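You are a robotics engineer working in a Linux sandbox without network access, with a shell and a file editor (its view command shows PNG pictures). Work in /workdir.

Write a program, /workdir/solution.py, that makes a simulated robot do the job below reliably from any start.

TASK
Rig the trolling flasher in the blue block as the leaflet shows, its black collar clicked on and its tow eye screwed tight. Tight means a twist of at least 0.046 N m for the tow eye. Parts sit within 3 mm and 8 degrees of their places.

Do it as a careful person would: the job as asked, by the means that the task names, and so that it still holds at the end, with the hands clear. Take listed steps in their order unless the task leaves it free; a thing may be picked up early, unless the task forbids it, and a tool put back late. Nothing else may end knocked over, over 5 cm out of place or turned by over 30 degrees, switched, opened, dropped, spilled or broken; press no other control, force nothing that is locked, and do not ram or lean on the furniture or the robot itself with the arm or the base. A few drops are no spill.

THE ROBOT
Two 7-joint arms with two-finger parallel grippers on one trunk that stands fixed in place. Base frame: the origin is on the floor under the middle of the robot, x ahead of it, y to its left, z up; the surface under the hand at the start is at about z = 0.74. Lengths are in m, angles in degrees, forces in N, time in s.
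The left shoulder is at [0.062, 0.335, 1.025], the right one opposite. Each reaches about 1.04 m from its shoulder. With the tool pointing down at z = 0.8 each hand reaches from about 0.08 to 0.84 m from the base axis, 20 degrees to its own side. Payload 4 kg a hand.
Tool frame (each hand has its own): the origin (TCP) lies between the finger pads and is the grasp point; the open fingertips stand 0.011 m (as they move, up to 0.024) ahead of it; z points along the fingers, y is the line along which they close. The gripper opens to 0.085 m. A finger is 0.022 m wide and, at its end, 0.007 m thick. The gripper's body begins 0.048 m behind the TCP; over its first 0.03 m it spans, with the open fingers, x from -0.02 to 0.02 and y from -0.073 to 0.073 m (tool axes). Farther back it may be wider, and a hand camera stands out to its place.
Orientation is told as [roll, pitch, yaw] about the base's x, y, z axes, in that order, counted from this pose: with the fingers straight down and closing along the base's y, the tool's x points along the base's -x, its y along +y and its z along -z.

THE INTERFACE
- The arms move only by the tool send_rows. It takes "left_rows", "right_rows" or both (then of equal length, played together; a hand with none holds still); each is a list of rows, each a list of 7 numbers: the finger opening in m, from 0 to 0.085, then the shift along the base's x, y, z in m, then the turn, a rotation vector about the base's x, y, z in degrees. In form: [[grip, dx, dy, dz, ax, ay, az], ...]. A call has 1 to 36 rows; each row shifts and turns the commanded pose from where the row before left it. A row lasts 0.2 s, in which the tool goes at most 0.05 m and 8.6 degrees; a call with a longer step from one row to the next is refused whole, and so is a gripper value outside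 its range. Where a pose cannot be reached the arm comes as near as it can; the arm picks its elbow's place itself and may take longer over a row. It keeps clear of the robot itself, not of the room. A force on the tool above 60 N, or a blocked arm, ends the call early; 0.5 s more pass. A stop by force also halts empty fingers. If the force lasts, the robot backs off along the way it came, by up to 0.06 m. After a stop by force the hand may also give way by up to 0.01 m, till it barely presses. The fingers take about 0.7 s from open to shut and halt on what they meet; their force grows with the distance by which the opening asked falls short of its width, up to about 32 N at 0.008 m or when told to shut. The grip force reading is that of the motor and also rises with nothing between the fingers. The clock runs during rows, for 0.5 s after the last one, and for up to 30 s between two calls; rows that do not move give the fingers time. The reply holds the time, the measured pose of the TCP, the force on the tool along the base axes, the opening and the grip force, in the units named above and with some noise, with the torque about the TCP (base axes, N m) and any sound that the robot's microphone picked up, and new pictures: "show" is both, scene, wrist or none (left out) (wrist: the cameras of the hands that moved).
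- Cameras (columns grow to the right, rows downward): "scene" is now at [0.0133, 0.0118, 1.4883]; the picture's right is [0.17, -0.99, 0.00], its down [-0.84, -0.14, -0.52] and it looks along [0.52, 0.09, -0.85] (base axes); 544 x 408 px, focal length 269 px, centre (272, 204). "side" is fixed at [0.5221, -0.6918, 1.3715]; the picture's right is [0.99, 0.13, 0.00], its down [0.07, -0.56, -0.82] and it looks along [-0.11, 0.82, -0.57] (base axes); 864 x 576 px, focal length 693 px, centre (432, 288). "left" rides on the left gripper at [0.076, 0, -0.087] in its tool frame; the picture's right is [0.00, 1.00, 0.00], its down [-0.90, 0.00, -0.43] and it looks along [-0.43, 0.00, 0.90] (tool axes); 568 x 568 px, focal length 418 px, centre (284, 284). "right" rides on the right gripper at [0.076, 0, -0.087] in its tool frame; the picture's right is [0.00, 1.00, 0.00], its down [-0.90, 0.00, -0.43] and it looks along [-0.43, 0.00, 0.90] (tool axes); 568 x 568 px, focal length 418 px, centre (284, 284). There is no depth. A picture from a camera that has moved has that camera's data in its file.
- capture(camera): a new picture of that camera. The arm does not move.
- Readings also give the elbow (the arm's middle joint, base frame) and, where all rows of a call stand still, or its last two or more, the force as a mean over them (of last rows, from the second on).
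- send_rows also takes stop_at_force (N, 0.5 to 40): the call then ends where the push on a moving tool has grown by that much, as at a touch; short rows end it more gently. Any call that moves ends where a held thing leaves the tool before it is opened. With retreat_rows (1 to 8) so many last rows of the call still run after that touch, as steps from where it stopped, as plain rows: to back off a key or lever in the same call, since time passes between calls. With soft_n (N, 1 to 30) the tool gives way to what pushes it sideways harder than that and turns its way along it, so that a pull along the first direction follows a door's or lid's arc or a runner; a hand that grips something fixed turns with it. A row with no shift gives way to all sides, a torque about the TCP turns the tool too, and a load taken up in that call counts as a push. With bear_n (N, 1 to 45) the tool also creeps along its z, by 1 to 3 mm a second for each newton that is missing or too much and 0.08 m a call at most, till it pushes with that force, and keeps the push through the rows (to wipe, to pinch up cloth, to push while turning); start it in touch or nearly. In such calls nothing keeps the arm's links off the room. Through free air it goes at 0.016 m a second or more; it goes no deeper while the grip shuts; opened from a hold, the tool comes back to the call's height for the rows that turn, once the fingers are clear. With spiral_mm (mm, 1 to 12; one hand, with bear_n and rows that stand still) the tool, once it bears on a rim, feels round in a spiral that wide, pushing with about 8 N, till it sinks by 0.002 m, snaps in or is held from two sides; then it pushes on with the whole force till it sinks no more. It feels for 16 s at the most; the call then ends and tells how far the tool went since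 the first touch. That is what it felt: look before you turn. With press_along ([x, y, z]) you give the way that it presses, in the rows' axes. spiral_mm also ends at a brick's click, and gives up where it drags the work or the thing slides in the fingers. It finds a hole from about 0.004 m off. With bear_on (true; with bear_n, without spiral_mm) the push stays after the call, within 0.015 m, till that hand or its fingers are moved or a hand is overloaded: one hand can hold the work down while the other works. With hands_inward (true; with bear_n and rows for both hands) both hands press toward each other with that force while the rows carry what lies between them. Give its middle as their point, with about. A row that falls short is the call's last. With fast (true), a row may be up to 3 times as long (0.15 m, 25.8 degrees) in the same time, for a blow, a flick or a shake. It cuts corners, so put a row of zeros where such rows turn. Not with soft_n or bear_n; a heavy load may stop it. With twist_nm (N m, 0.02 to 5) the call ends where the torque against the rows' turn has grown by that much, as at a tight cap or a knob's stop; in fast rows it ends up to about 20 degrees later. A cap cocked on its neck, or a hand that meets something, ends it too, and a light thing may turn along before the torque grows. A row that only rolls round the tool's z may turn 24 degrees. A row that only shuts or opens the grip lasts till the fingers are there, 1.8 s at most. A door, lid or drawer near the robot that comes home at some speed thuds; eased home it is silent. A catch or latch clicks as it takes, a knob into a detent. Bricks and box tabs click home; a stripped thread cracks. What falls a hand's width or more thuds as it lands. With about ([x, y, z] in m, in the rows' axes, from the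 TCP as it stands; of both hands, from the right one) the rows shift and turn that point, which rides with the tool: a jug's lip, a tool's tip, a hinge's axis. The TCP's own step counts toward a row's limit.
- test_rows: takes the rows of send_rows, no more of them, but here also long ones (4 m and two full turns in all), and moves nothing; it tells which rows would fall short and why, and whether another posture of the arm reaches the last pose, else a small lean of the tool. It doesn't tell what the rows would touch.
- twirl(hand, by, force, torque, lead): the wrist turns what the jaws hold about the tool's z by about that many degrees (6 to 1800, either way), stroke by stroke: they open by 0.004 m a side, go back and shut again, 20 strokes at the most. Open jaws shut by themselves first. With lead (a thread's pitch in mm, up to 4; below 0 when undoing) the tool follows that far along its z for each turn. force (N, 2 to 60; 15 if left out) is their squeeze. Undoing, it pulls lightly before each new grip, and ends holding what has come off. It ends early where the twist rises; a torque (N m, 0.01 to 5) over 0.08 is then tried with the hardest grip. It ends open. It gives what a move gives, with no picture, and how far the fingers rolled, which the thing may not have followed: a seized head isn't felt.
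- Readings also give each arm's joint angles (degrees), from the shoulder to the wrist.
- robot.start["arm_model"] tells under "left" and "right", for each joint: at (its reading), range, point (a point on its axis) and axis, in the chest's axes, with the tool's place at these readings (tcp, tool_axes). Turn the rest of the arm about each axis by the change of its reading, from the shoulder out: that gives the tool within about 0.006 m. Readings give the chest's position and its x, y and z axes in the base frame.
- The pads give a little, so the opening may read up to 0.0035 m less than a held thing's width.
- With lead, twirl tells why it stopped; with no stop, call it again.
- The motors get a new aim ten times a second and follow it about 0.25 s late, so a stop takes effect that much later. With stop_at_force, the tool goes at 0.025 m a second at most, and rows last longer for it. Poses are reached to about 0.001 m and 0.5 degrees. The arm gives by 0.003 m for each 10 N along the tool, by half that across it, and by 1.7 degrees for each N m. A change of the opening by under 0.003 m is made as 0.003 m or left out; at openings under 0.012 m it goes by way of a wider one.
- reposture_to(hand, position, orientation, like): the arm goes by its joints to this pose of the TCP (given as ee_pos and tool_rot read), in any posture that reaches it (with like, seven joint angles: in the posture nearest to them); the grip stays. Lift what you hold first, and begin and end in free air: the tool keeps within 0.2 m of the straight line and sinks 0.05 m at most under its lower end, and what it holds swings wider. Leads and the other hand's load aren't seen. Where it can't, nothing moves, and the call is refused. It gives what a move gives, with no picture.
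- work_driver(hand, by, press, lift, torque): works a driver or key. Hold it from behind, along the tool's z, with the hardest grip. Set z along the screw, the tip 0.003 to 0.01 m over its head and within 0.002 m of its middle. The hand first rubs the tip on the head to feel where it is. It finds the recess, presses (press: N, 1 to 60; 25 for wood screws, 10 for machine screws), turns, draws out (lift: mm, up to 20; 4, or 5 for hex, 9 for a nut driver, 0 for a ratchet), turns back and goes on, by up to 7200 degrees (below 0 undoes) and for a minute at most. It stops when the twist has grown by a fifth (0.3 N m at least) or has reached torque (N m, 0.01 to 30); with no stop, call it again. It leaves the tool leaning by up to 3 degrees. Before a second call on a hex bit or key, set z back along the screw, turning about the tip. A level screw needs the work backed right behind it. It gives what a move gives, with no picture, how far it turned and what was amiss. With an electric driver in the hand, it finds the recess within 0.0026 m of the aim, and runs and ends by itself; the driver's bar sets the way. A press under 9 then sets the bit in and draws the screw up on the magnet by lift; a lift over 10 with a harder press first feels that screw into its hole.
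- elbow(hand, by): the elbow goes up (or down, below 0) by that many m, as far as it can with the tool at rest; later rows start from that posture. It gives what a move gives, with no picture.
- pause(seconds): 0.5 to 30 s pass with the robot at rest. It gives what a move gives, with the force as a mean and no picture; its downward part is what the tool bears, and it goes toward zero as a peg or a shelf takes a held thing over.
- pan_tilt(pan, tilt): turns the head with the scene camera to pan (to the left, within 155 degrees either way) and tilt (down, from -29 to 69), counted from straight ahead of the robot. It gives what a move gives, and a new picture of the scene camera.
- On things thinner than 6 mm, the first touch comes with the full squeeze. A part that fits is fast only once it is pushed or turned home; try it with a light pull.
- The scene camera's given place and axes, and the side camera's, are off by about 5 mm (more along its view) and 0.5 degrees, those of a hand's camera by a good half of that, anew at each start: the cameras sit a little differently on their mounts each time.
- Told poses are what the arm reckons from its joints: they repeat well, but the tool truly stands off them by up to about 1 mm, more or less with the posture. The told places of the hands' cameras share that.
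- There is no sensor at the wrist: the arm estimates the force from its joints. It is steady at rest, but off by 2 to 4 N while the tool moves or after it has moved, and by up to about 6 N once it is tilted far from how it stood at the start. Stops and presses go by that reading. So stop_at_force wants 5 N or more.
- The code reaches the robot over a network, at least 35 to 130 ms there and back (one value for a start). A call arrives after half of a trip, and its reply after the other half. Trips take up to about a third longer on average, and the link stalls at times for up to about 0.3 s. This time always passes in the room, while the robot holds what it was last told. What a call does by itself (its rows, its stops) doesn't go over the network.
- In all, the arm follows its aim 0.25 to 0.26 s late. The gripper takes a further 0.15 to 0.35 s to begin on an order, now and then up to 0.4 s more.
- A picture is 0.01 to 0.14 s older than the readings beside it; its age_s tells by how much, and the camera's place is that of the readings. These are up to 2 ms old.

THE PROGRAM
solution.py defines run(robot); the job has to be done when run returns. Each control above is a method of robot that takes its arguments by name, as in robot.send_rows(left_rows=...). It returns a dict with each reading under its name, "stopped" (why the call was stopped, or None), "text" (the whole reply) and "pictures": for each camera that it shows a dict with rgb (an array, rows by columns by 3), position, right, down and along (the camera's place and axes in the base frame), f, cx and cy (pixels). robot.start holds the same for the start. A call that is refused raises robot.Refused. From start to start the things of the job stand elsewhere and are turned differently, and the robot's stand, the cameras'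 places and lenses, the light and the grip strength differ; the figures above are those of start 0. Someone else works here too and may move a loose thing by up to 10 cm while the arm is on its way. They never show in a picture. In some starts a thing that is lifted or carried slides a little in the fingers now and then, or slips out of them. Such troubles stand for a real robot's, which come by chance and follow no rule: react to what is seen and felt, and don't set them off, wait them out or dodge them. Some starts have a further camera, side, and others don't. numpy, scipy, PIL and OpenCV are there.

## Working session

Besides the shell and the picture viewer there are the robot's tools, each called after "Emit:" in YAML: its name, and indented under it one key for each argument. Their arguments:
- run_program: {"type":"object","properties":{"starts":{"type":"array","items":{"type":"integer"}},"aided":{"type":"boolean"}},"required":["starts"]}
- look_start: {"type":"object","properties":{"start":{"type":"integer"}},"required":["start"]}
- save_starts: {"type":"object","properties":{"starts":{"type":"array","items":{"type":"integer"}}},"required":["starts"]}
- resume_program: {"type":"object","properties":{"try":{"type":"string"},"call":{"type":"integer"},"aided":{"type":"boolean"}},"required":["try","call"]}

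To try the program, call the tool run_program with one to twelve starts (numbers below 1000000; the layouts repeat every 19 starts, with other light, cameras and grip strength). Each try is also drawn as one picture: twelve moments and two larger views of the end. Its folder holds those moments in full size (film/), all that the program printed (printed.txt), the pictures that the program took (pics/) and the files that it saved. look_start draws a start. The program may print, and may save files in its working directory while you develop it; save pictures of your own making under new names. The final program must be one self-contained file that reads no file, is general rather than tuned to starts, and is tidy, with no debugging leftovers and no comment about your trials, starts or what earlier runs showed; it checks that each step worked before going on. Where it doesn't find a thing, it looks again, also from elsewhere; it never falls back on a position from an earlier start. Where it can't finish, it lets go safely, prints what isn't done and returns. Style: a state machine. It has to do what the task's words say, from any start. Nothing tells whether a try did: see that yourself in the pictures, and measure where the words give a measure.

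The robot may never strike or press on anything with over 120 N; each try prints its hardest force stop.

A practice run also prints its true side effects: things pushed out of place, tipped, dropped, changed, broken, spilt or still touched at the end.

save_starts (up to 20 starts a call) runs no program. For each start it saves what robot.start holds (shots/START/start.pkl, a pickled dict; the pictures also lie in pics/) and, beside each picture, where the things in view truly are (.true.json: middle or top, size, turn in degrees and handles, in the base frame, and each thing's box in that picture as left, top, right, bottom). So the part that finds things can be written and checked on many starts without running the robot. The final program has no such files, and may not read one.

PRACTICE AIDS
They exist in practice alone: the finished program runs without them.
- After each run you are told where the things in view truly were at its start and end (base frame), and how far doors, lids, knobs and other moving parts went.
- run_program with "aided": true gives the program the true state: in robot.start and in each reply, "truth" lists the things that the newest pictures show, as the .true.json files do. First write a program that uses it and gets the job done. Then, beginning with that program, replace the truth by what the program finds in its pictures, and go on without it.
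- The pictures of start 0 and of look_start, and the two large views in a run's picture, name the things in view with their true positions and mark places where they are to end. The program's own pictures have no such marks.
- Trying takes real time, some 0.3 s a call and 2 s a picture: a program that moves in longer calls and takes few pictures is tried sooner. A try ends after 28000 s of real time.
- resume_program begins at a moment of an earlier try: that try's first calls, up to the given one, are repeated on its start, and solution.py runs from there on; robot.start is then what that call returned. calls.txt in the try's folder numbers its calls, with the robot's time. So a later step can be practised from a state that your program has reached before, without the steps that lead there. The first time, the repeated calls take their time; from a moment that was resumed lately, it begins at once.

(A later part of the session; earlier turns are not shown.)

View /workdir/runs/041_start142/film.png

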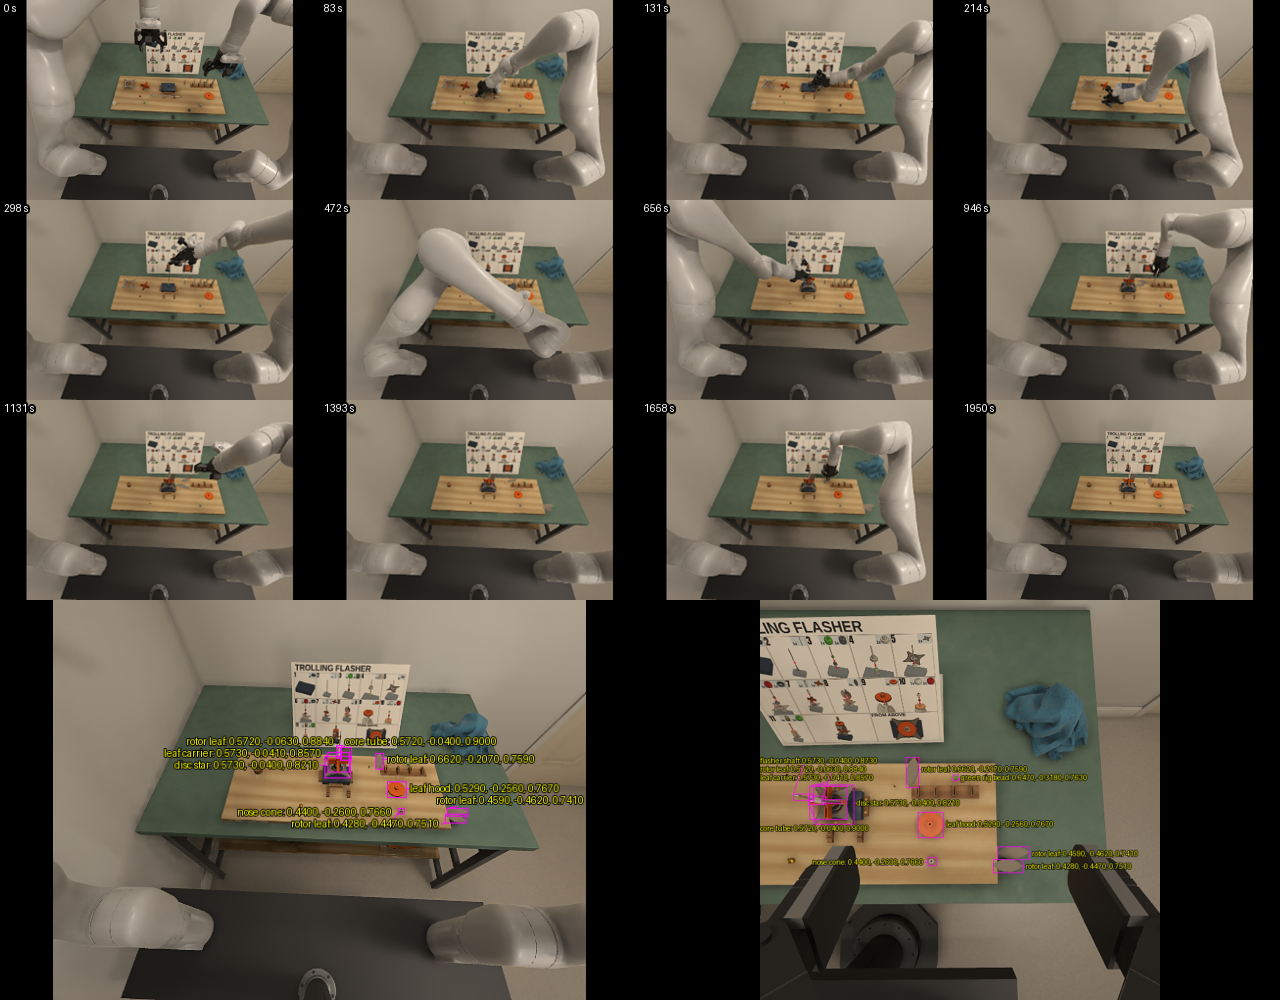

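```bash
cd /workdir && cat runs/041_start138/pics/005_left.json; echo; cat dev/tplumb2.py | head -30; ls dev; grep -n "def sweep" -A32 src/e_motion.py
```

```text
{"position": [0.5113, 0.4655, 1.1545], "right": [-0.0012, -0.9816, 0.1907], "down": [-0.9801, 0.0389, 0.1944], "along": [-0.1983, -0.1867, -0.9622], "f": 417.7, "cx": 284.0, "cy": 284.0, "age_s": 0.043}
"""Lean measurements of check_rig, redone from a final run's own pictures. usage: RUN start x0 y0"""
exec(open('/workdir/dev/env.py').read())
import json
def pic(f):
    j=json.load(open(f[:-4]+'.json'));j['rgb']=cv2.imread(f)[...,::-1].copy();return j
ims=[]
run=sys.argv[1]
for a in sys.argv[2:]:
    s,x0,y0=a.split(',');x0,y0=float(x0),float(y0)
    d='/workdir/runs/%s_start%s'%(run,s)
    mounts={n:find_mount(pic(d+'/pics/000_%s.png'%n)) for n in('left','right')}
    fs=sorted(glob.glob(d+'/pics/*_[lr]*.png'));pairs=[]
    def view(f):
        j=pic(f);cam=Pose(np.array(j['position']),Rotation.from_matrix(np.array([j['right'],j['down'],j['along']]).T).as_matrix())
        tool=cam@CAMERA_MOUNT.inverse();return View(j,tool@mounts[f.split('_')[-1][:-4]],tool,.085)
    foot=np.array([x0+.075,y0-.014,.7615]);R=spin(90)
    while True:
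        vs=[view(f) for f in fs[-2:]]
        if not all(abs(v.tool.p[2]-.8715)<.004 and abs(norm(v.tool.p[:2]-foot[:2])-.11)<.006 for v in vs): break
        pairs.insert(0,(fs[-1][-13:-4],vs));fs=fs[:-2]
    for name,views in pairs:
        prior=Pose(np.r_[foot[:2],.9195],R)
        rough=best_move(HOOD,prior,views,shifts(*LEVEL*.006))
        p,share=fit(HOOD,rough,views,[.003,.003,.001],[1,1,.01])
        for v in views: v.covered|=HOOD.draw(v,p)|STAR.draw(v,Pose(np.r_[foot[:2],.8205],R))|CARRIER.draw(v,Pose(np.r_[foot[:2],.84],R))
        blk=Pose(np.r_[foot[:2],.758],R)
        b,bs=fit(BLOCK,blk,views,[.002,.002,.001],[.01,.01,1])
        print(s,name,[int(hand_angles(v.tool.R)[0]) for v in views],'hood',np.round((p.p-prior.p)/MM,1),'%.2f'%share,'block',np.round((b.p-blk.p)/MM,1),'%.2f'%bs,'lean %.1f'%((p.p[0]-b.p[0])/MM),flush=True)
    if pairs: ims+=[overlay(v,HOOD,p,half=284,s=500,more=[(BLOCK,b)]) for v in views]
mont(ims,'/tmp/m.png',4)
bak
bench0.st
bench1.st
bench10.st
bench11.st
bench12.st
bench13.st
bench14.st
bench15.st
bench16.st
bench17.st
bench18.st
bench2.st
bench3.st
bench4.st
bench5.st
bench6.st
bench7.st
bench8.st
bench9.st
brief.py
collect.py
d20.py
d21.py
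d23.py
d24.py
d25.py
d27.py
d32.py
d33.py
d34.py
d37.py
d38.py
d39.py
d40.py
dbg.py
drawb.py
drive.py
drop43.st
drop44.st
drop46.st
drop48.st
drop49.st
drop51.st
drop53.st
drop56.st
e1.py
e2.py
e3.py
e4.py
e5.py
e6.py
e7.py
ends.py
env.py
head.py
kd.py
kin.py
kinchart.py
kinflat.py
kinhem.py
kinlib.py
kinsim.py
lib0.py
mont.py
mv.py
replan.py
seq.py
show.py
slog.py
strip.py
sub.py
tboard2.py
tcarry.py
tclose.py
teye.py
teye2.py
tflat.py
tgrasp.py
theld.py
theld_new.py
tlean.py
tmount.py
tops.py
tplumb.py
tplumb2.py
tr.py
tresurvey.py
tri.py
trotor.py
trotor2.py
trotor3.py
tstar.py
tsurvey.py
v0.py
129:    def sweep(self, turn_number):
130-        """Pictures from above along the whole board, each half by the hand on its side; each turn from other places."""
131-        board, views = self.bench.board, []
132-        for k, y in enumerate(np.linspace(0.41, -0.41, 7 + turn_number % 3)):
133-            eye = board([(0.08, -0.05)[(k + turn_number) % 2], y, 0.4])
134-            views.append(self.look_down(self.arms[int(y > 0.01)], eye, board([-0.03 * (turn_number % 2), 0.8 * y, 0])))
135-        return [view for view in views if view]
136-
137-    def leave(self, arm):
138-        """Rises into free air."""
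139-        risen = self.free_above(arm, arm.aim)
140-        if risen is not arm.aim:
141-            arm.move(risen, step=0.02)
142-
143-    def go(self, arm, goal, then=()):
144-        """Brings a hand to a goal, in a posture from which it can go on through the poses of then; tells if it did."""
145-        for other in self.arms:
146-            if other is not arm:
147-                self.park(other)
148-        if norm(goal.p - arm.aim.p) < 0.2 and norm(rotvec(goal.R @ arm.aim.R.T)) < 0.6:
149-            if self.clear(arm, spread([arm.aim, goal])[1:], 0.005):
150-                if self.roomy(arm, arm.chain.follow(arm.joints, spread([arm.aim, goal, *then]))) and arm.move(goal):
151-                    return True
152-        self.leave(arm)
153-        entry = self.free_above(arm, goal)
154-        if not self.clear(arm, spread([entry, goal]), 0.002):
155-            return False
156-        for q in self.postures(arm, [entry, goal, *then]):
157-            stops = self.joint_route(arm, q)
158-            if stops and self.ride(arm, stops, entry) and (entry is goal or arm.move(goal, step=0.02)):
159-                return True
160-        return False
161-
```

```bash
cd /workdir && ls runs/041_start142/pics | sed -n '1,400p' | tr '\n' ' ' | cut -c1-3000; awk '$2>850 && $2<1400' runs/041_start142/calls.txt | awk '{printf "%s:%s%s ", $1,$2,($4=="send_rows"?"":"R")}'; cat dev/seq.py
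```

```text
000_left.json 000_left.png 000_right.json 000_right.png 000_scene.json 000_scene.png 000_side.json 000_side.png 005_left.json 005_left.png 007_left.json 007_left.png 010_left.json 010_left.png 014_right.json 014_right.png 016_right.json 016_right.png 018_right.json 018_right.png 021_right.json 021_right.png 024_right.json 024_right.png 025_right.json 025_right.png 032_right.json 032_right.png 039_right.json 039_right.png 040_right.json 040_right.png 061_right.json 061_right.png 064_right.json 064_right.png 066_right.json 066_right.png 075_right.json 075_right.png 078_right.json 078_right.png 079_right.json 079_right.png 092_right.json 092_right.png 097_right.json 097_right.png 098_right.json 098_right.png 105_right.json 105_right.png 108_right.json 108_right.png 109_right.json 109_right.png 123_right.json 123_right.png 127_right.json 127_right.png 129_right.json 129_right.png 135_right.json 135_right.png 139_right.json 139_right.png 140_right.json 140_right.png 154_right.json 154_right.png 158_right.json 158_right.png 159_right.json 159_right.png 166_right.json 166_right.png 182_left.json 182_left.png 183_left.json 183_left.png 188_left.json 188_left.png 192_left.json 192_left.png 193_left.json 193_left.png 209_left.json 209_left.png 215_left.json 215_left.png 216_left.json 216_left.png 223_left.json 223_left.png 226_left.json 226_left.png 228_left.json 228_left.png 253_left.json 253_left.png 257_left.json 257_left.png 258_left.json 258_left.png 263_left.json 263_left.png 265_left.json 265_left.png 266_left.json 266_left.png 276_left.json 276_left.png 278_left.json 278_left.png 279_left.json 279_left.png 288_left.json 288_left.png 292_left.json 292_left.png 293_left.json 293_left.png 304_left.json 304_left.png 312_right.json 312_right.png 313_right.json 313_right.png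 318_right.json 318_right.png 323_right.json 323_right.png 324_right.json 324_right.png 337_right.json 337_right.png 340_right.json 340_right.png 341_right.json 341_right.png 346_right.json 346_right.png 354_left.json 354_left.png 356_left.json 356_left.png 358_left.json 358_left.png 360_left.json 360_left.png 363_right.json 363_right.png 365_right.json 365_right.png 367_right.json 367_right.png 370_right.json 370_right.png 372_right.json 372_right.png 373_right.json 373_right.png 378_right.json 378_right.png 386_left.json 386_left.png 388_left.json 388_left.png 390_left.json 390_left.png 392_left.json 392_left.png 395_right.json 395_right.png 397_right.json 397_right.png 399_right.json 399_right.png 401_right.json 401_right.png 403_right.json 403_right.png 405_right.json 405_right.png 406_right.json 406_right.png 414_right.json 414_right.png 418_right.json 418_right.png 419_right.json 419_right.png 424_right.json 424_right.png 427_right.json 427_right.png 428_right.json 428_right.png 436_right.json 436_right.png 442_left.json 442_left.png 444_left.json 444_left.png 446_left.json 446_left.png 449_right.json 449_right.png 451_right.json 451_right.png 453_right.json 453_right.png 455_ri
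337:850.7R 338:853.0R 339:854.0 340:855.5 341:856.5 342:857.8 343:858.8 344:860.4 345:861.3 346:865.5R 347:868.1R 348:870.0 349:871.6 350:872.5 351:874.2 352:875.2 353:877.3 354:879.0 355:880.4 356:881.4 357:896.0R 358:897.0 359:898.4 360:900.1 361:901.8 362:903.5 363:905.3 364:907.0 365:908.8 366:910.5 367:912.2R 368:918.4R 369:920.1 370:921.1 371:922.3 372:925.3 373:930.0 374:932.2 375:933.6 376:935.1 377:936.5 378:942.4R 379:943.3 380:944.7 381:946.4 382:948.1 383:949.9 384:951.6 385:953.4 386:954.9 387:956.7 388:959.1R 389:960.2R 390:961.7 391:964.5R 392:968.2R 393:969.1 394:971.3 395:973.0 396:974.5 397:975.5 398:979.0R 399:981.4R 400:983.2 401:985.4 402:987.1 403:989.4 404:991.1 405:993.3 406:995.0 407:1012.2R 408:1013.2 409:1014.4 410:1023.2 411:1028.1R 412:1029.0 413:1030.4 414:1044.8 415:1045.8 416:1047.5 417:1050.3 418:1051.6 419:1053.8 420:1056.1 421:1057.7 422:1059.3 423:1060.3 424:1061.6 425:1074.6 426:1075.6 427:1083.6R 428:1084.3 429:1086.1 430:1087.8 431:1089.6 432:1091.3 433:1094.2 434:1095.5 435:1100.1 436:1101.8 437:1104.2 438:1105.7 439:1109.1R 440:1111.4R 441:1112.4 442:1114.6 443:1116.2 444:1117.6 445:1118.6 446:1120.0 447:1121.0 448:1125.4R 449:1127.6R 450:1129.1 451:1130.5 452:1131.5 453:1133.1 454:1134.0 455:1135.5 456:1136.4 457:1156.1R 458:1157.0 459:1158.2 460:1170.0 461:1171.8 462:1175.4R 463:1176.7 464:1178.5 465:1181.1 466:1182.5 467:1186.8 468:1191.6 469:1195.7 470:1199.7 471:1202.0 472:1203.5 473:1205.2 474:1206.1 475:1207.5 476:1219.0 477:1220.0 478:1221.7 479:1223.5 480:1225.2 481:1227.0 482:1229.7 483:1231.1 484:1234.8 485:1236.6 486:1239.0 487:1240.5 488:1242.1 489:1243.0 490:1244.4 491:1256.1 492:1257.1 493:1258.8 494:1260.6 495:1262.8 496:1264.2 497:1267.6 498:1269.9 499:1271.6 500:1273.7 501:1274.7 502:1276.0 503:1282.9 504:1283.9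 505:1285.2 506:1291.8R 507:1293.0 508:1295.7R 509:1298.5R 510:1302.1R 511:1303.1 512:1304.6 513:1305.6 514:1307.0 515:1308.0 516:1309.6 517:1310.6 518:1313.1R 519:1316.9R 520:1317.9 521:1319.3 522:1320.3 523:1321.8 524:1322.8 525:1324.2 526:1325.1 527:1327.3 528:1329.0 529:1344.3R 530:1345.3 531:1346.6 532:1357.8 533:1358.7 534:1360.5 535:1362.2 536:1364.0 537:1365.7 538:1368.8 539:1370.2 540:1374.1 541:1376.5 542:1378.0 543:1379.6 544:1380.6 545:1381.9 546:1387.5R 547:1388.6 548:1389.4 549:1392.7R 550:1395.0R 551:1396.0 552:1397.6 553:1398.6 """List a final run's pictures: number, time, arm, tool place. usage: RUN start from to"""
exec(open('/workdir/dev/env.py').read())
import json,re
d='/workdir/runs/%s_start%s'%tuple(sys.argv[1:3]);a,b=map(int,sys.argv[3:5])
out=[]
for f in sorted(glob.glob(d+'/pics/*_[lr]*.json')):
    n=int(os.path.basename(f)[:3])
    if a<=n<=b:
        j=json.load(open(f));cam=Pose(np.array(j['position']),Rotation.from_matrix(np.array([j['right'],j['down'],j['along']]).T).as_matrix())
        tool=cam@CAMERA_MOUNT.inverse()
        out.append('%d%s(%.0f,%.0f,%.0f|%d,%d)'%(n,os.path.basename(f)[4],*tool.p*1000,*hand_angles(tool.R)))
print(' '.join(out))
```

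```bash
cd /workdir; ls runs | tail -20; free -m; nproc; wc -l src/*.py solution.py; cmp solution.py dev/bak/final_041.py && echo same
```

```text
040_start212
040_start213
040_start214
040_start215
040_start216
040_start217
040_start218
040_start219
041_start136
041_start137
041_start138
041_start139
041_start140
041_start141
041_start142
041_start143
041_start144
041_start145
041_start146
041_start147
               total        used        free      shared  buff/cache   available
Mem:            3984         428        3459          13         375        3555
Swap:              0           0           0
2
   154 src/a_geom.py
   336 src/b_arm.py
   359 src/c_shapes.py
   207 src/d_world.py
   320 src/e2_survey.py
   173 src/e_motion.py
   140 src/f_grasp.py
   191 src/fs_slide.py
  1117 src/g_job.py
  2962 solution.py
  5959 total
same
```

```bash
cd /workdir; cat runs/041_start138/calls.txt | cut -c1-220; ls runs/041_start138 runs/041_start138/pics; cat runs/041_start138/printed.txt
```

```text
1 8.7 s reposture_to
2 15.4 s reposture_to
3 16.4 s send_rows
4 23.1 s reposture_to
5 24.1 s send_rows
6 28.0 s reposture_to
7 29.0 s send_rows
8 31.9 s reposture_to
9 37.1 s reposture_to
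10 38.1 s send_rows
11 39.7 s send_rows
12 40.7 s send_rows
13 42.2 s send_rows
14 43.2 s send_rows
15 45.2 s send_rows
16 46.3 s send_rows
runs/041_start138:
calls.txt
film
film.png
pics
printed.txt
solution.py

runs/041_start138/pics:
000_left.json
000_left.png
000_right.json
000_right.png
000_scene.json
000_scene.png
000_side.json
000_side.png
005_left.json
005_left.png
008_left.json
008_left.png
010_left.json
010_left.png
015_right.json
015_right.png
017_right.json
017_right.png
020_right.json
020_right.png
022_right.json
022_right.png
```

```bash
cd /workdir; cat src/a_geom.py src/d_world.py src/e2_survey.py
```

```text
"""Rigs the trolling flasher in the blue block, in the order of its leaflet.

The parts are found by fitting their shapes to the pictures of the hand cameras. The job itself is the state machine
Rigger at the end of this file:

    get_bearings -> survey -> next_part -> approach -> take -> one of
        stand_shaft -> draw_back                          the shaft, into the block
        thread -> seat -> (press_collar) -> draw_back     a part with a bore, onto the shaft
        slot_leaf                                         a leaf, into the carrier
        start_eye -> tighten                              the tow eye, onto the shaft's tip
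        set_down or put_back                              a part that is in the way or needs another grip
    -> next_part; after the last part: check_rig -> (turn_square, set_plumb) -> finish

Where approach finds no grasp, as for a leaf that lies flat, slide_part moves the part till there is one.
A state that finds something amiss raises Trouble. That leads to recover, which tries again or looks for the part;
after several troubles in one step it leads to finish, which lets go and tells what is left undone.
"""
import collections
import contextlib
import copy
import itertools

import cv2
import numpy as np
from scipy.sparse import csr_matrix
from scipy.sparse.csgraph import dijkstra
from scipy.spatial import cKDTree
from scipy.spatial.distance import cdist
from scipy.spatial.transform import Rotation

MM = 0.001
UP = np.array([0.0, 0.0, 1.0])
FINGERS_DOWN = np.diag([-1.0, 1.0, -1.0])
TABLE_Z, BOARD_Z = 0.74, 0.758
QUARTER = np.array([[0.0, 1.0], [-1.0, 0.0]])


class Trouble(Exception):
    """A step did not work out."""


# ---------------------------------------------------------------- geometry

def unit(v):
    v = np.asarray(v, float)
    return v / np.maximum(np.linalg.norm(v, axis=-1, keepdims=True), 1e-12)


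def norm(v):
    return np.linalg.norm(v, axis=-1)


def turn(rotvec):
    """Rotation matrix of a rotation vector in radians."""
    x, y, z = rotvec
    angle = np.sqrt(x * x + y * y + z * z) + 1e-15
    k = np.array([[0, -z, y], [z, 0, -x], [-y, x, 0]]) / angle
    return np.eye(3) + np.sin(angle) * k + (1 - np.cos(angle)) * k @ k


def rotvec(R):
    return Rotation.from_matrix(R).as_rotvec()


def spin(degrees):
    return turn(UP * np.radians(degrees))


def heading(degrees):
    return spin(degrees)[:, 0]


def pitch(degrees):
    return turn([0, np.radians(degrees), 0])


def tipped(az, degrees):
    """The turn that leans the vertical toward az."""
    return turn(heading(az + 90) * np.radians(degrees))


def azimuth(v):
    return np.degrees(np.arctan2(v[1], v[0]))


def wrap(degrees, period=360.0):
    return (degrees + period / 2) % period - period / 2


def lean(axis):
    """Angle between an axis and the vertical, in degrees."""
    return np.degrees(np.arccos(np.clip(axis[2], -1, 1)))


def angle_between(A, B):
    """How far two sets of axes are turned from each other, in degrees."""
    return np.degrees(np.arccos(np.clip((np.sum(A * B) - 1) / 2, -1, 1)))


def swing(a, b):
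    """Shortest rotation that takes direction a to direction b."""
    a, b = unit(a), unit(b)
    normal = np.cross(a, b)
    if norm(normal) < 1e-9:
        normal = np.cross(a, [0.6, 0.8, 0.0] if abs(a[2]) > 0.5 else UP) * 1e-9
    return turn(unit(normal) * np.arctan2(norm(normal), a @ b))


def hand(az, tilt):
    """Tool axes with the camera side toward az; tilt swings the fingers that way, camera on top."""
    return spin(az) @ pitch(-tilt) @ np.diag([1.0, -1.0, -1.0])


def hand_angles(R):
    az = azimuth(R[:, 1]) + 90
    return wrap(az), np.degrees(np.arctan2(R[:, 2] @ heading(az), -R[2, 2]))


def at_height(p, z):
    return np.array([p[0], p[1], z])


class Pose:
    """Place and axes of a frame."""

    def __init__(self, p=(0, 0, 0), R=None):
        self.p = np.array(p, float)
        self.R = np.eye(3) if R is None else np.array(R, float)

    def __call__(self, points):
        return np.asarray(points) @ self.R.T + self.p

    def __matmul__(self, other):
        return Pose(self(other.p), self.R @ other.R)

    def local(self, points):
        return (np.asarray(points) - self.p) @ self.R

    def inverse(self):
        return Pose(-self.p @ self.R, self.R.T)

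    def shifted(self, by):
        return Pose(self.p + by, self.R)

    def nudged(self, x):
        return Pose(self.p + x[:3], turn(x[3:]) @ self.R)

    @property
    def axis(self):
        return self.R[:, 2]

    @property
    def yaw(self):
        return azimuth(self.R[:, 0])


# ---------------------------------------------------------------- the kit and the bench

WALLS = np.array([0.42, 0.57])  # how far behind and left of the board's middle the arms may go
APRON = 0.048  # how far the table reaches out from under the board's near edge
THREAD_TILT = 52


class Kind:
    """A sort of part. It is gripped where it is width wide, at height hold; the pads reach dip below that.

    On the shaft it sinks over the part below and takes up rise. Let go with a lean under rock, it falls on its foot;
    knocked over, it leans by lying. Its stand holds it at height perch over the board. A fit of sure finds it.
    """

    def __init__(self, name, shape, colour, width=0, hold=0, dip=0, rise=None, sink=0, spins=range(0, 360, 15),
                 tilt=THREAD_TILT, rock=24, lying=90, perch=0, sure=0.45):
        self.name, self.shape, self.colour, self.spins, self.tilt = name, shape, colour, spins, tilt
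        self.width, self.hold, self.dip, self.sink, self.perch = np.array([width, hold, dip, sink, perch]) * MM
        self.rise = shape.height - self.sink if rise is None else rise * MM
        self.rock, self.lying, self.sure = rock, lying, sure
        self.unlike = colour if colour in ("red", "green", "orange", "blue") else "foreign"
        self.reversible = shape in (BEAD, KEEL, COLLAR, TUBE)


# In the order in which they are looked for: the plainest first.
KINDS = {kind.name: kind for kind in [
    Kind("leaflet", LEAFLET, "paper", sure=0.3),
    Kind("block", BLOCK, "blue"),
    Kind("leaf hood", HOOD, "orange", 15.6, 14.5, 4.6, sink=5.4, rock=42),
    Kind("leaf carrier", CARRIER, "orange", 15, 28, 6, rock=40),
    Kind("red bead", BEAD, "red", 13, 5, 4.3),
    Kind("green bead", BEAD, "green", 13, 5, 4.3, sure=0.57),
    Kind("disc star", STAR, "grey", 61, 0.6, 6, rise=1.2, spins=(0, 90, 180, 270), perch=21),
    Kind("shaft", SHAFT, "grey", 4, 46, 11, tilt=58, rock=0, perch=8.3),
    Kind("star bush", BUSH, "white", 26, 4.5, 3.7, rise=8.2, rock=40, lying=121),
    Kind("collar", COLLAR, "black", 26, 4.2, 3.2, rise=8.4, rock=42),
    Kind("keel weight", KEEL, "grey", 18, 8, 7),
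    Kind("core tube", TUBE, "white", 11, 12, 9, rock=6),
    Kind("leaf", LEAF, "silver", 1.2, 70, 8, rise=0, spins=(0,), tilt=-8, rock=0, perch=6, sure=0.32),
    Kind("tow eye", EYE, "brass", 12.8, 7, 4, tilt=0),
    Kind("nose cone", CONE, "grey", 20, 3.6, 2.9, rock=34, lying=121)]}


class Body:
    def __init__(self, shape, pose):
        self.shape, self.pose = shape, pose

    @property
    def middle(self):
        return self.pose(self.shape.middle)

    @property
    def cloud(self):
        return self.pose(self.shape.cloud)


class Thing(Body):
    def __init__(self, kind, pose, fallen=False):
        super().__init__(kind.shape, pose)
        self.kind, self.fallen, self.slot, self.measured = kind, fallen, None, False

    @property
    def perched(self):
        return self.kind.perch > 0 and not self.fallen

    @property
    def stands(self):
        return self.shape is SHAFT or lean(self.pose.axis) < 42

    @property
    def flat(self):
        """Whether it is a leaf or the star, and has fallen."""
        return self.fallen and self.shape in (LEAF, STAR)

    def sides(self):
        """Where the camera of an upright hand may be when the fingers are round it as it lies flat, in degrees."""
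        if self.shape is LEAF:
            return azimuth(self.pose.axis) + np.array([0, 180])
        return self.pose.yaw + np.arange(0, 360, 90)

    def ends(self):
        """Its pose, and the one with the other end up if that is all the same."""
        return [self.pose, reversed_pose(self.shape, self.pose)][:1 + self.kind.reversible]


def reversed_pose(shape, pose):
    return pose @ Pose(UP * shape.height, np.diag([1.0, -1.0, -1.0]))


def box_gaps(boxes, points):
    """Least distance from points to boxes; below zero inside."""
    if not len(points):
        return 1.0
    q = np.maximum(boxes[:, None, 0] - points, points - boxes[:, None, 1])
    return (norm(np.maximum(q, 0)) + np.minimum(q.max(2), 0)).min()


def box_corners(boxes):
    choice = np.array([[i & 1, i & 2, i & 4] for i in range(8)]) > 0
    return np.where(choice, boxes[:, None, 1], boxes[:, None, 0]).reshape(-1, 3)


class Bench:
    """The board on the table with the fixtures, the loose parts and the rig."""

    def __init__(self, board):
        self.board, self.half = board, BOARD.corners.max(0)[:2]
        self.fixtures, self.loose, self.rig = [], [], []
        self.rim = board(Sheet(np.array([[-1, -1], [1, -1], [1, 1], [-1, 1]]) * self.half / MM).edges(None)[0])

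    def follow(self, board):
        """Takes note that the board has been pushed elsewhere, with all that is on it."""
        move = board @ self.board.inverse()
        self.board, self.rim = board, move(self.rim)
        for body in self.bodies():
            body.pose = move @ body.pose

    def inset(self, points):
        """How far inside the board's edge points lie."""
        return (self.half - abs(self.board.local(points)[..., :2])).min(-1)

    def off_table(self, points):
        return self.board.local(points)[..., 0] < -self.half[0] - APRON

    def floor(self, points):
        return np.where(self.inset(points) > 0, BOARD_Z, TABLE_Z)

    def outward(self, point):
        """The way out over the board's nearest edge, in degrees."""
        local = self.board.local(point)[:2]
        return self.board.yaw + azimuth(local * (self.half - abs(local) <= self.inset(point)))

    def settled(self, shape, pose):
        """Where a part comes to rest after a slide: level on the board, or leaning off its edge."""
        middle, k = pose(shape.middle), (abs(pose.R[2]) + (np.ptp(shape.corners, axis=0) < 2 * MM)).argmax()
        pose = shape.resting(swing(pose.R[:, k], UP * np.sign(pose.R[2, k])) @ pose.R, middle, BOARD_Z)
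        edge = at_height(middle + self.inset(middle) * heading(self.outward(middle)), BOARD_Z)
        return pose if self.inset(middle) > 0 else Pose(edge, tipped(self.outward(middle), 19)) @ Pose(-edge) @ pose

    def props(self, thing):
        """Whether a flat part rests on something besides the board or the table."""
        cloud, floor = self.cloud(thing), self.floor(thing.middle)
        low = cloud[(cloud[:, 2] > floor + 3 * MM) & (cloud[:, 2] < thing.cloud[:, 2].max() + 0.007)]
        return thing.flat and bool(np.any(Plan(thing.shape, thing.pose).outside(low) < 0))

    def rim_near(self, thing):
        """The board's edge, where it rises above a thing's foot."""
        return self.rim if self.floor(thing.middle) < BOARD_Z else self.rim[:0]

    def forget(self, thing):
        self.loose = [each for each in self.loose if each is not thing]

    def bodies(self, *but):
        return [body for body in self.fixtures + self.loose + self.rig if body not in but]

    def cloud(self, *but):
        return np.concatenate([body.cloud for body in self.bodies(*but)])

    def room(self, tool, boxes, cloud):
        """The gap between a hand and the nearest point of a cloud, up to 50 mm."""
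        corners = tool(box_corners(boxes))
        near = np.all((cloud > corners.min(0) - 0.05) & (cloud < corners.max(0) + 0.05), axis=1)
        return min(0.05, box_gaps(boxes, tool.local(cloud[near])))

    def headroom(self, tool, boxes):
        """The gap between a hand and the board or table."""
        corners = tool(box_corners(boxes))
        return min((corners[:, 2] - self.floor(corners)).min(), self.room(tool, boxes, self.rim))


def pinch_point(width, dip, tilt, x=None):
    """The point between the pads that the lowest corner of a tilted hand passes by dip; x may set it to one side."""
    sine, cosine = np.sin(np.radians(tilt)), np.cos(np.radians(tilt))
    if x is None:
        x = -max(0.0, PAD_HALF - dip / (abs(sine) + cosine)) * np.clip(tilt / 25, -1, 1)
    back = (dip - PAD_HALF * abs(sine) - x * sine) / cosine
    return np.array([x, 0, fingertip(width) - back])


def upright_tilt(axis):
    """The tilt of the hand that stands up an axis given in the tool frame."""
    return np.degrees(np.arctan2(axis[0], -axis[2]))


def pinching(point, R, pinch):
    """The tool pose with axes R that has its pinch point at point."""
    return Pose(point - R @ pinch, R)


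def swung(pose, point, degrees):
    """A pose turned about the vertical through a point."""
    return Pose(point, spin(degrees)) @ Pose(-point) @ pose


def blend(a, b, share):
    return Pose(a.p + share * (b.p - a.p), turn(share * rotvec(b.R @ a.R.T)) @ a.R)


def spread(poses, step=0.015):
    """Poses at small steps along a path."""
    dense = []
    for a, b in zip(poses, poses[1:]):
        count = int(max(norm(b.p - a.p), 0.15 * norm(rotvec(b.R @ a.R.T))) / step) + 1
        dense += [blend(a, b, k / count) for k in range(count)]
    return dense + [poses[-1]]


# ---------------------------------------------------------------- finding things

def tints(rgb):
    """Log ratios of red to green and of green to blue, and log brightness."""
    r, g, b = np.moveaxis(np.log(np.asarray(rgb, np.float32) + 6), -1, 0)
    return np.stack([r - g, g - b, (r + g + b) / 3], -1)


def fixed_view(picture):
    return View(picture, Pose(picture["position"], np.array([picture[axis] for axis in ("right", "down", "along")]).T))


def find_board(view):
    """Roughly where the board lies: the patch of its size that is warmest against what is round it."""
    cell = 0.005
    x, y = np.mgrid[0:1.1:cell, -0.9:0.9:cell]
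    uv = view.project(np.dstack([x, y, np.full_like(x, BOARD_Z)]))
    tint = tints(sample(view.rgb, uv))
    warmth = tint[..., 0] + tint[..., 1]
    seen = view.contains(uv)
    warmth = np.clip(warmth - np.median(warmth[seen]), -0.25, 0.35) * seen
    size = tuple(np.round(BOARD.corners.max(0)[1::-1] * 2 / cell).astype(int))
    wider = (size[0] + 12, size[1] + 12)
    best = (-np.inf, None)
    for yaw in range(-20, 21, 2):
        to_grid = cv2.getRotationMatrix2D((x.shape[1] / 2, x.shape[0] / 2), yaw, 1)
        turned = cv2.warpAffine(warmth, to_grid, x.shape[::-1], flags=cv2.WARP_INVERSE_MAP)
        merit = 2 * cv2.boxFilter(turned, -1, size, normalize=False) - cv2.boxFilter(turned, -1, wider, normalize=False)
        row, column = np.unravel_index(merit.argmax(), merit.shape)
        if merit.max() > best[0]:
            column, row = to_grid @ [column, row, 1]
< truncated lines 395-449 >
...ews]
        for view in self.views:
            view.bench, view.covered = bench, view.covered | bench.off_table(view.hit(view.pixels(), TABLE_Z))
        self.corner, self.counts = middle[:2] - half, (2 * np.broadcast_to(half, 2) / cell).astype(int)
        self.spots = np.c_[self.corner + cell * np.argwhere(np.ones(self.counts)), np.zeros(self.counts.prod())]
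        self.floor = np.where(bench.inset(self.spots) > 2 * MM, BOARD_Z, TABLE_Z).reshape(self.counts)

    def explain(self, *bodies):
        """Takes the pixels of known things out of the search."""
        for view, body in itertools.product(self.views, bodies):
            if view.camera.local(body.pose(body.shape.corners))[:, 2].min() > 0.01:
                view.covered = view.covered | cv2.dilate(body.shape.draw(view, body.pose), np.ones((5, 5), np.uint8))

    def explain_room(self):
        """Takes wide grey or blue areas beside the board out of the search."""
        for view, maps in zip(self.views, self.maps):
            size = int(0.032 * view.f / (view.camera.p[2] - TABLE_Z)) | 1
            beside = (maps["grey"] + maps["blue"] > 0.5) & (BOARD.draw(view, self.bench.board) == 0)
            wide = cv2.blur(beside.astype(np.float32), (size, size)) > 0.9
            view.covered = view.covered | cv2.dilate(wide.astype(np.uint8), np.ones((size + 4, size + 4), np.uint8))

    def volume(self, colour):
        """For each cell at each height, how much the pictures agree that it has a colour."""
        sums = np.zeros((self.LAYERS, *self.counts, 2), np.float32)
        for view, maps in zip(self.views, self.maps):
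            seen = np.dstack([maps[colour], np.ones_like(maps[colour])]) * (view.covered == 0)[..., None]
            lens = np.array([[view.f, 0, view.centre[0]], [0, view.f, view.centre[1]], [0, 0, 1]]) @ view.camera.R.T
            beside = seen * (1 - BOARD.draw(view, self.bench.board))[..., None]
            for k, z in enumerate(TABLE_Z + self.LAYER * np.arange(self.LAYERS)):
                grid = np.c_[[0, self.cell, 0], [self.cell, 0, 0], at_height(self.corner, z) - view.camera.p]
                source, flags = seen if z > BOARD_Z - 3 * MM else beside, cv2.WARP_INVERSE_MAP | cv2.INTER_LINEAR
                sums[k] += cv2.warpPerspective(source, lens @ grid, self.counts[::-1].tolist(), flags=flags)
        return sums[..., 0] / (sums[..., 1] + 0.15)

    def cells(self, spots, points):
        index = np.round((spots[:, None, :2] + points[:, :2] - self.corner) / self.cell).astype(int)
        return np.clip(index[..., 0], 0, self.counts[0] - 1), np.clip(index[..., 1], 0, self.counts[1] - 1)

    def read(self, volume, spots, heights, points):
        layer = np.round((heights[:, None] + points[:, 2] - TABLE_Z) / self.LAYER).astype(int)
        return volume[(np.clip(layer, 0, self.LAYERS - 1), *self.cells(spots, points))]

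    def best_place(self, kind, way, spots, inside, outside):
        """Where a part that lies in a certain way agrees best with the colours: the merit and the pose."""
        inner, around, cloud = probes(kind.shape, way.R)
        low = np.r_[some(cloud[cloud[:, 2] < BOARD_Z - TABLE_Z], 150), np.zeros((1, 3))]

        def ground(spots):
            return self.bench.floor(spots) if way.downhill is None else np.full(len(spots), TABLE_Z)

        floor = ground(spots) + way.lift
        rough = (self.read(inside, spots, floor, inner[:12]).mean(1)
                 - self.read(outside, spots, floor, around[::8]).mean(1))
        spots = spots[np.argsort(-rough)[:400]]
        for step in min(kind.shape.radius, 0.064) * np.array([1 / 8, 1 / 16, 1 / 32, 0, 0]):
            floor = (self.floor[self.cells(spots, low)] - low[:, 2]).max(1)
            steady = abs(floor - ground(spots)) < 4 * MM
            floor += way.lift
            merit = (self.read(inside, spots, floor, inner).mean(1)
                     * (1 - self.read(outside, spots, floor, around).mean(1)))
            merit *= steady * self.trust(spots)
            best = merit.argmax()
            found = merit[best], kind.shape.resting(way.R, spots[best], floor[best])
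            spots = spots[best] + np.mgrid[-3:4, -3:4, 0:1].reshape(3, -1).T * max(step, self.cell / 2)
        return found

    def trust(self, spots):
        """Less for places where a closer look has shown nothing, and for those far from the trail of a lost part."""
        doubts = [norm((spots - place)[..., :2]) < 0.015 for place in self.misleading]
        if self.trail is not None:
            doubts.append(np.min([norm((spots - place)[..., :2]) for place in self.trail], axis=0) > 0.16)
        return 0.6 ** np.sum(doubts, axis=0)

    def guesses(self, kind, fallen):
        """For each way that a part may lie: the merit of its best place, the pose there and the odds of that way."""
        radius, inside, outside = kind.shape.radius, self.volume(kind.colour), self.volume(kind.unlike) ** 2
        layers = int((kind.shape.height + kind.perch) / self.LAYER) + 7
        near = cv2.dilate(inside[:layers].max(0), np.ones((int(min(radius, 0.04) / self.cell) | 1,) * 2)) > 0.5
        spots, found = self.spots[near.ravel()], []
        for way in fallen_ways(kind) if fallen and kind.perch else usual_ways(kind, self.bench.board):
            places = spots[self.bench.inset(spots) > 0.02] if way.lift else spots
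            if way.downhill is not None:
                reach = way.downhill * radius
                places = spots[(self.bench.inset(spots + reach) < 0) & (self.bench.inset(spots - reach) > 0)]
            if len(places):
                found.append((*self.best_place(kind, way, places, inside, outside), way.odds))
        return sorted(found, key=lambda guess: -guess[0] * guess[2])

    def agreement(self, kind, pose):
        """How well a part's outline encloses its colour, with bare ground round it. A bright part mirrors some wood."""
        shape, sums = kind.shape.showing(pose.R), np.full((2, 2), 1e-6)
        for view, maps in zip(self.views, self.maps):
            uv = view.project(pose(shape.corners))
            gap = int(min(2.5 * MM * view.f / norm(pose.p - view.camera.p), 10)) + 2
            low, high = (np.clip(corner, 0, view.size).astype(int) for corner in (uv.min(0) - gap, uv.max(0) + gap + 1))
            if np.all(high > low):
                crop, blank = np.s_[low[1]:high[1], low[0]:high[0]], np.zeros((high - low)[::-1], np.uint8)
                inside, free = shape.draw(view, pose, blank.copy(), low), view.covered[crop] == 0
                if pose(shape.corners)[:, 2].min() < BOARD_Z - 0.008 and self.bench.inset(pose(shape.middle)) < 0:
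                    free &= BOARD.draw(view, self.bench.board, blank, low) == 0
                away = cv2.distanceTransform(1 - inside, cv2.DIST_L2, 3)
                for k, (zone, likely) in enumerate(((away == 0, maps[kind.colour][crop]),
                                                    ((away > 1) & (away <= gap), 1 - maps[kind.unlike][crop] ** 2))):
                    sums[k] += likely[zone & free].sum(), (zone & free).sum()
        enclosed, bare = sums[:, 0] / (sums[:, 1] + 3)
        return min(enclosed / 0.65, 0.9) * bare if shape.face else enclosed * bare

    def rate(self, kind, pose, odds=1.0, loose=False):
        """Fits a guess to the pictures; gives how well it then agrees with them, and its pose.

        A part that is level is kept so, unless it is let loose.
        """
        close = self.cell < 1.5 * MM
        level = not loose and (abs(pose.R[2]).max() if kind.perch else abs(pose.axis[2])) > 0.999
        if kind.shape is SHAFT:
            pose = best_move(SHAFT, pose, self.views, shifts(pose.axis * 0.025, np.cross(UP, pose.axis) * 0.002))
        elif close if kind.shape.radius > 0.02 else lean(pose.axis) < 1:
            pose = best_move(kind.shape.showing(pose.R), pose, self.views, shifts(*LEVEL * 0.004))
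        shift = np.array([2, 2, 3 if kind.perch and not level else 1]) * MM
        for _ in range(2 if kind.perch and not level else 1):
            pose, share = fit(kind.shape.showing(pose.R), pose, self.views, shift, [0.01, 0.01, 5] if level else 6,
                              (9, 6, 4, 2, 2) if close else (4, 3, 2, 2))
        return odds * self.trust(pose(kind.shape.middle)) * np.sqrt(share * self.agreement(kind, pose)), pose

    def find(self, kind, fallen=False, known=()):
        """The most likely part of a kind, which may still be at a known pose; and how well it fits the pictures."""
        guesses = self.guesses(kind, fallen)
        count = 60 if self.cell < 1.5 * MM else 30 if fallen else 8
        tries = [(pose, odds) for k, (merit, pose, odds) in enumerate(guesses)
                 if merit > 0.6 * guesses[0][0] and (k < count or odds == 1 and k < 3 * count)]
        rated = [self.rate(kind, *each) for each in tries + [(pose, 0.95) for pose in known]]
        if not rated:
            return None, 0.0
        quality, pose = max(rated, key=lambda each: each[0])
        if fallen and kind.shape is SHAFT:
            quality, pose = max((self.rate(kind, end @ Pose(R=spin(roll))) for end in (pose, reversed_pose(SHAFT, pose))
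                                 for roll in (0, 45, 90, 135)), key=lambda each: each[0])
        elif fallen:
            quality, pose = max((quality, pose), self.rate(kind, pose, 0.9, loose=True), key=lambda each: each[0])
        return Thing(kind, self.at_rest(kind, pose), fallen), quality

    def at_rest(self, kind, pose):
        """A tapered part that lies on the open board leans as its shape makes it."""
        middle = pose(kind.shape.middle)
        if kind.lying == 90 or abs(lean(pose.axis) - kind.lying) > 10 or self.bench.inset(middle) < 0.01:
            return pose
        axes = swing(pose.axis, tipped(azimuth(pose.axis), kind.lying)[:, 2]) @ pose.R
        return fit(kind.shape, kind.shape.resting(axes, middle, BOARD_Z), self.views,
                   [0.002, 0.002, 0.0005], [0.01, 0.01, 5], (3, 2, 2))[0]

    def find_anywhere(self, kind, fallen=False):
        """Like find, but a doubtful match has to hold its own against the best ones elsewhere."""
        options, misleading = [self.find(kind, fallen)], self.misleading
        while len(options) < 3 and 0 < options[-1][1] < kind.sure + 0.15:
            self.misleading = [*self.misleading, options[-1][0].middle]
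            options.append(self.find(kind, fallen))
        self.misleading = misleading
        return max(options, key=lambda option: option[1])


# A way to lie: the part's axes, how likely that is, how high something holds it up, and where it leans off the board.
Way = collections.namedtuple("Way", "R odds lift downhill", defaults=(1, 0.0, None))


def usual_ways(kind, board):
    """The ways a part may be found: on its stand if it has one, else on its foot, on its side or leaning."""
    shape = kind.shape
    if shape is SHAFT:
        return [Way(spin(board.yaw + yaw) @ pitch(90), lift=kind.perch) for yaw in range(0, 360, 90)]
    yaws = {STAR: range(0, 90, 6), CARRIER: range(0, 90, 9), EYE: range(0, 180, 45), BLOCK: (0, 90),
            LEAFLET: range(-30, 31, 2)}.get(shape, (0,))
    upright = [spin(board.yaw + yaw) for yaw in yaws]
    ways = [Way(R, lift=kind.perch) for R in upright]
    if shape not in (STAR, BLOCK, LEAF, LEAFLET):
        rolls = {EYE: {90: 0.99, 45: 0.9, 135: 0.9, 0: 0.9}, CARRIER: {45: 0.9}}.get(shape, {0: 0.9})
        headings = range(0, 180 if kind.reversible else 360, 5 if shape is TUBE else 15)
        for yaw, angle, roll in itertools.product(headings, {90, kind.lying}, rolls):
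            ways.append(Way(spin(yaw) @ pitch(angle) @ spin(roll), rolls[roll]))
    if shape in (CARRIER, HOOD, COLLAR):
        for side, angle, R in itertools.product(board.yaw + np.arange(0, 360, 90), (15, 25, 35), upright):
            ways.append(Way(tipped(side, angle) @ R, 0.95, downhill=heading(side)))
    return ways


def fallen_ways(kind):
    """The ways a part that belongs on a stand may lie once it has been dropped."""
    if kind.shape is SHAFT:
        return [Way(spin(yaw) @ pitch(angle), lift=lift * MM)
                for yaw in range(0, 360, 2) for angle, lift in ((90, 0), (90, 8), (90, 22), (83, 0), (97, 0))]
    if kind.shape is STAR:
        ways = [Way(spin(yaw), lift=lift) for yaw in range(0, 90, 6) for lift in (0, kind.perch)]
        return ways + [Way(tipped(side, angle) @ spin(yaw), 0.9, lift * MM) for yaw in range(0, 90, 10)
                       for side in range(0, 360, 45) for angle, lift in ((12, 0), (24, 0), (15, 10))]
    lies = [(90, 0, 1), (90, 21, 0.9)] + [(roll, 0, 0.9) for roll in (0, 30, 60, 120, 150)]
    ways = [Way(spin(yaw) @ pitch(90) @ spin(roll), odds, lift * MM)
            for yaw in range(0, 180, 9) for roll, lift, odds in lies]
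    return ways + [Way(spin(yaw) @ pitch(angle) @ spin(90), 0.9) for yaw in range(0, 360, 12) for angle in (75, 55, 30)]


def fit_fallen_shaft(prior, views):
    """Measures a shaft that has been dropped; its tab tells how it is rolled."""
    spot = UP * KINDS["shaft"].hold
    pose = best_move(SHAFT, prior, views, shifts(prior.axis * 0.015, np.cross(UP, prior.axis) * 0.004))
    pose = fit(SHAFT, pose, views, 0.003, 2, pivot=spot)[0]
    rolls = [fit(TAB, pose @ Pose(R=spin(roll)), views, 0.0007, 4, (4, 3, 2, 2)) for roll in range(0, 180, 15)]
    tab = max(rolls, key=lambda each: each[1])[0]
    return fit(SHAFT, Pose(tab.p, swing(tab.axis, pose.axis) @ tab.R), views, 0.001, 1, (3, 2, 2), pivot=spot)


def presence(thing, view, board):
    """How plainly a picture shows a thing at its pose, by its edges and its colour."""
    shape = thing.shape.showing(thing.pose.R)
    pose, share = fit(shape, thing.pose, [view], [0.0007, 0.0007, 0.001], [1, 1, 4])
    inside = (shape.draw(view, pose) > 0) & (view.covered == 0)
    return share * colour_maps(view, board)[thing.kind.colour][inside].sum() / (inside.sum() + 1)


def read_leaf(pose, views):
    """Turns a leaf's frame so that x is toward its smooth edge and y is its printed face.

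    That face has a stripe along the smooth edge; from the other face the jagged edge looks rough.
    """
    angles, radii = np.radians(np.linspace(-32, 32, 130)), 59.4 - np.array([[-0.5], [0.5], [3.6], [8]])
    stripe, rough = np.zeros(2), np.zeros(2)
    for k, side in enumerate((1, -1)):
        points = pose(np.dstack([side * (radii * np.cos(angles) - 43.9), 0 * radii * angles,
                                 40 + radii * np.sin(angles)]) * MM)
        red = np.concatenate([np.log(sample(view.rgb, view.project(points))[..., 0] + 6.0) for view in views], axis=1)
        stripe[k], rough[k] = np.median(red[3] - red[2]), np.median(abs(red[:2, 4:] - red[:2, :-4]).max(0))
    printed = stripe.max() > 0.25
    x = np.array([1, -1])[stripe.argmax() if printed else rough.argmin()]
    y = np.sign(pose.local(views[0].camera.p)[1]) * (1 if printed else -1)
    return pose @ Pose(LEAF.middle, np.diag([x, y, x * y])) @ Pose(-LEAF.middle)
```

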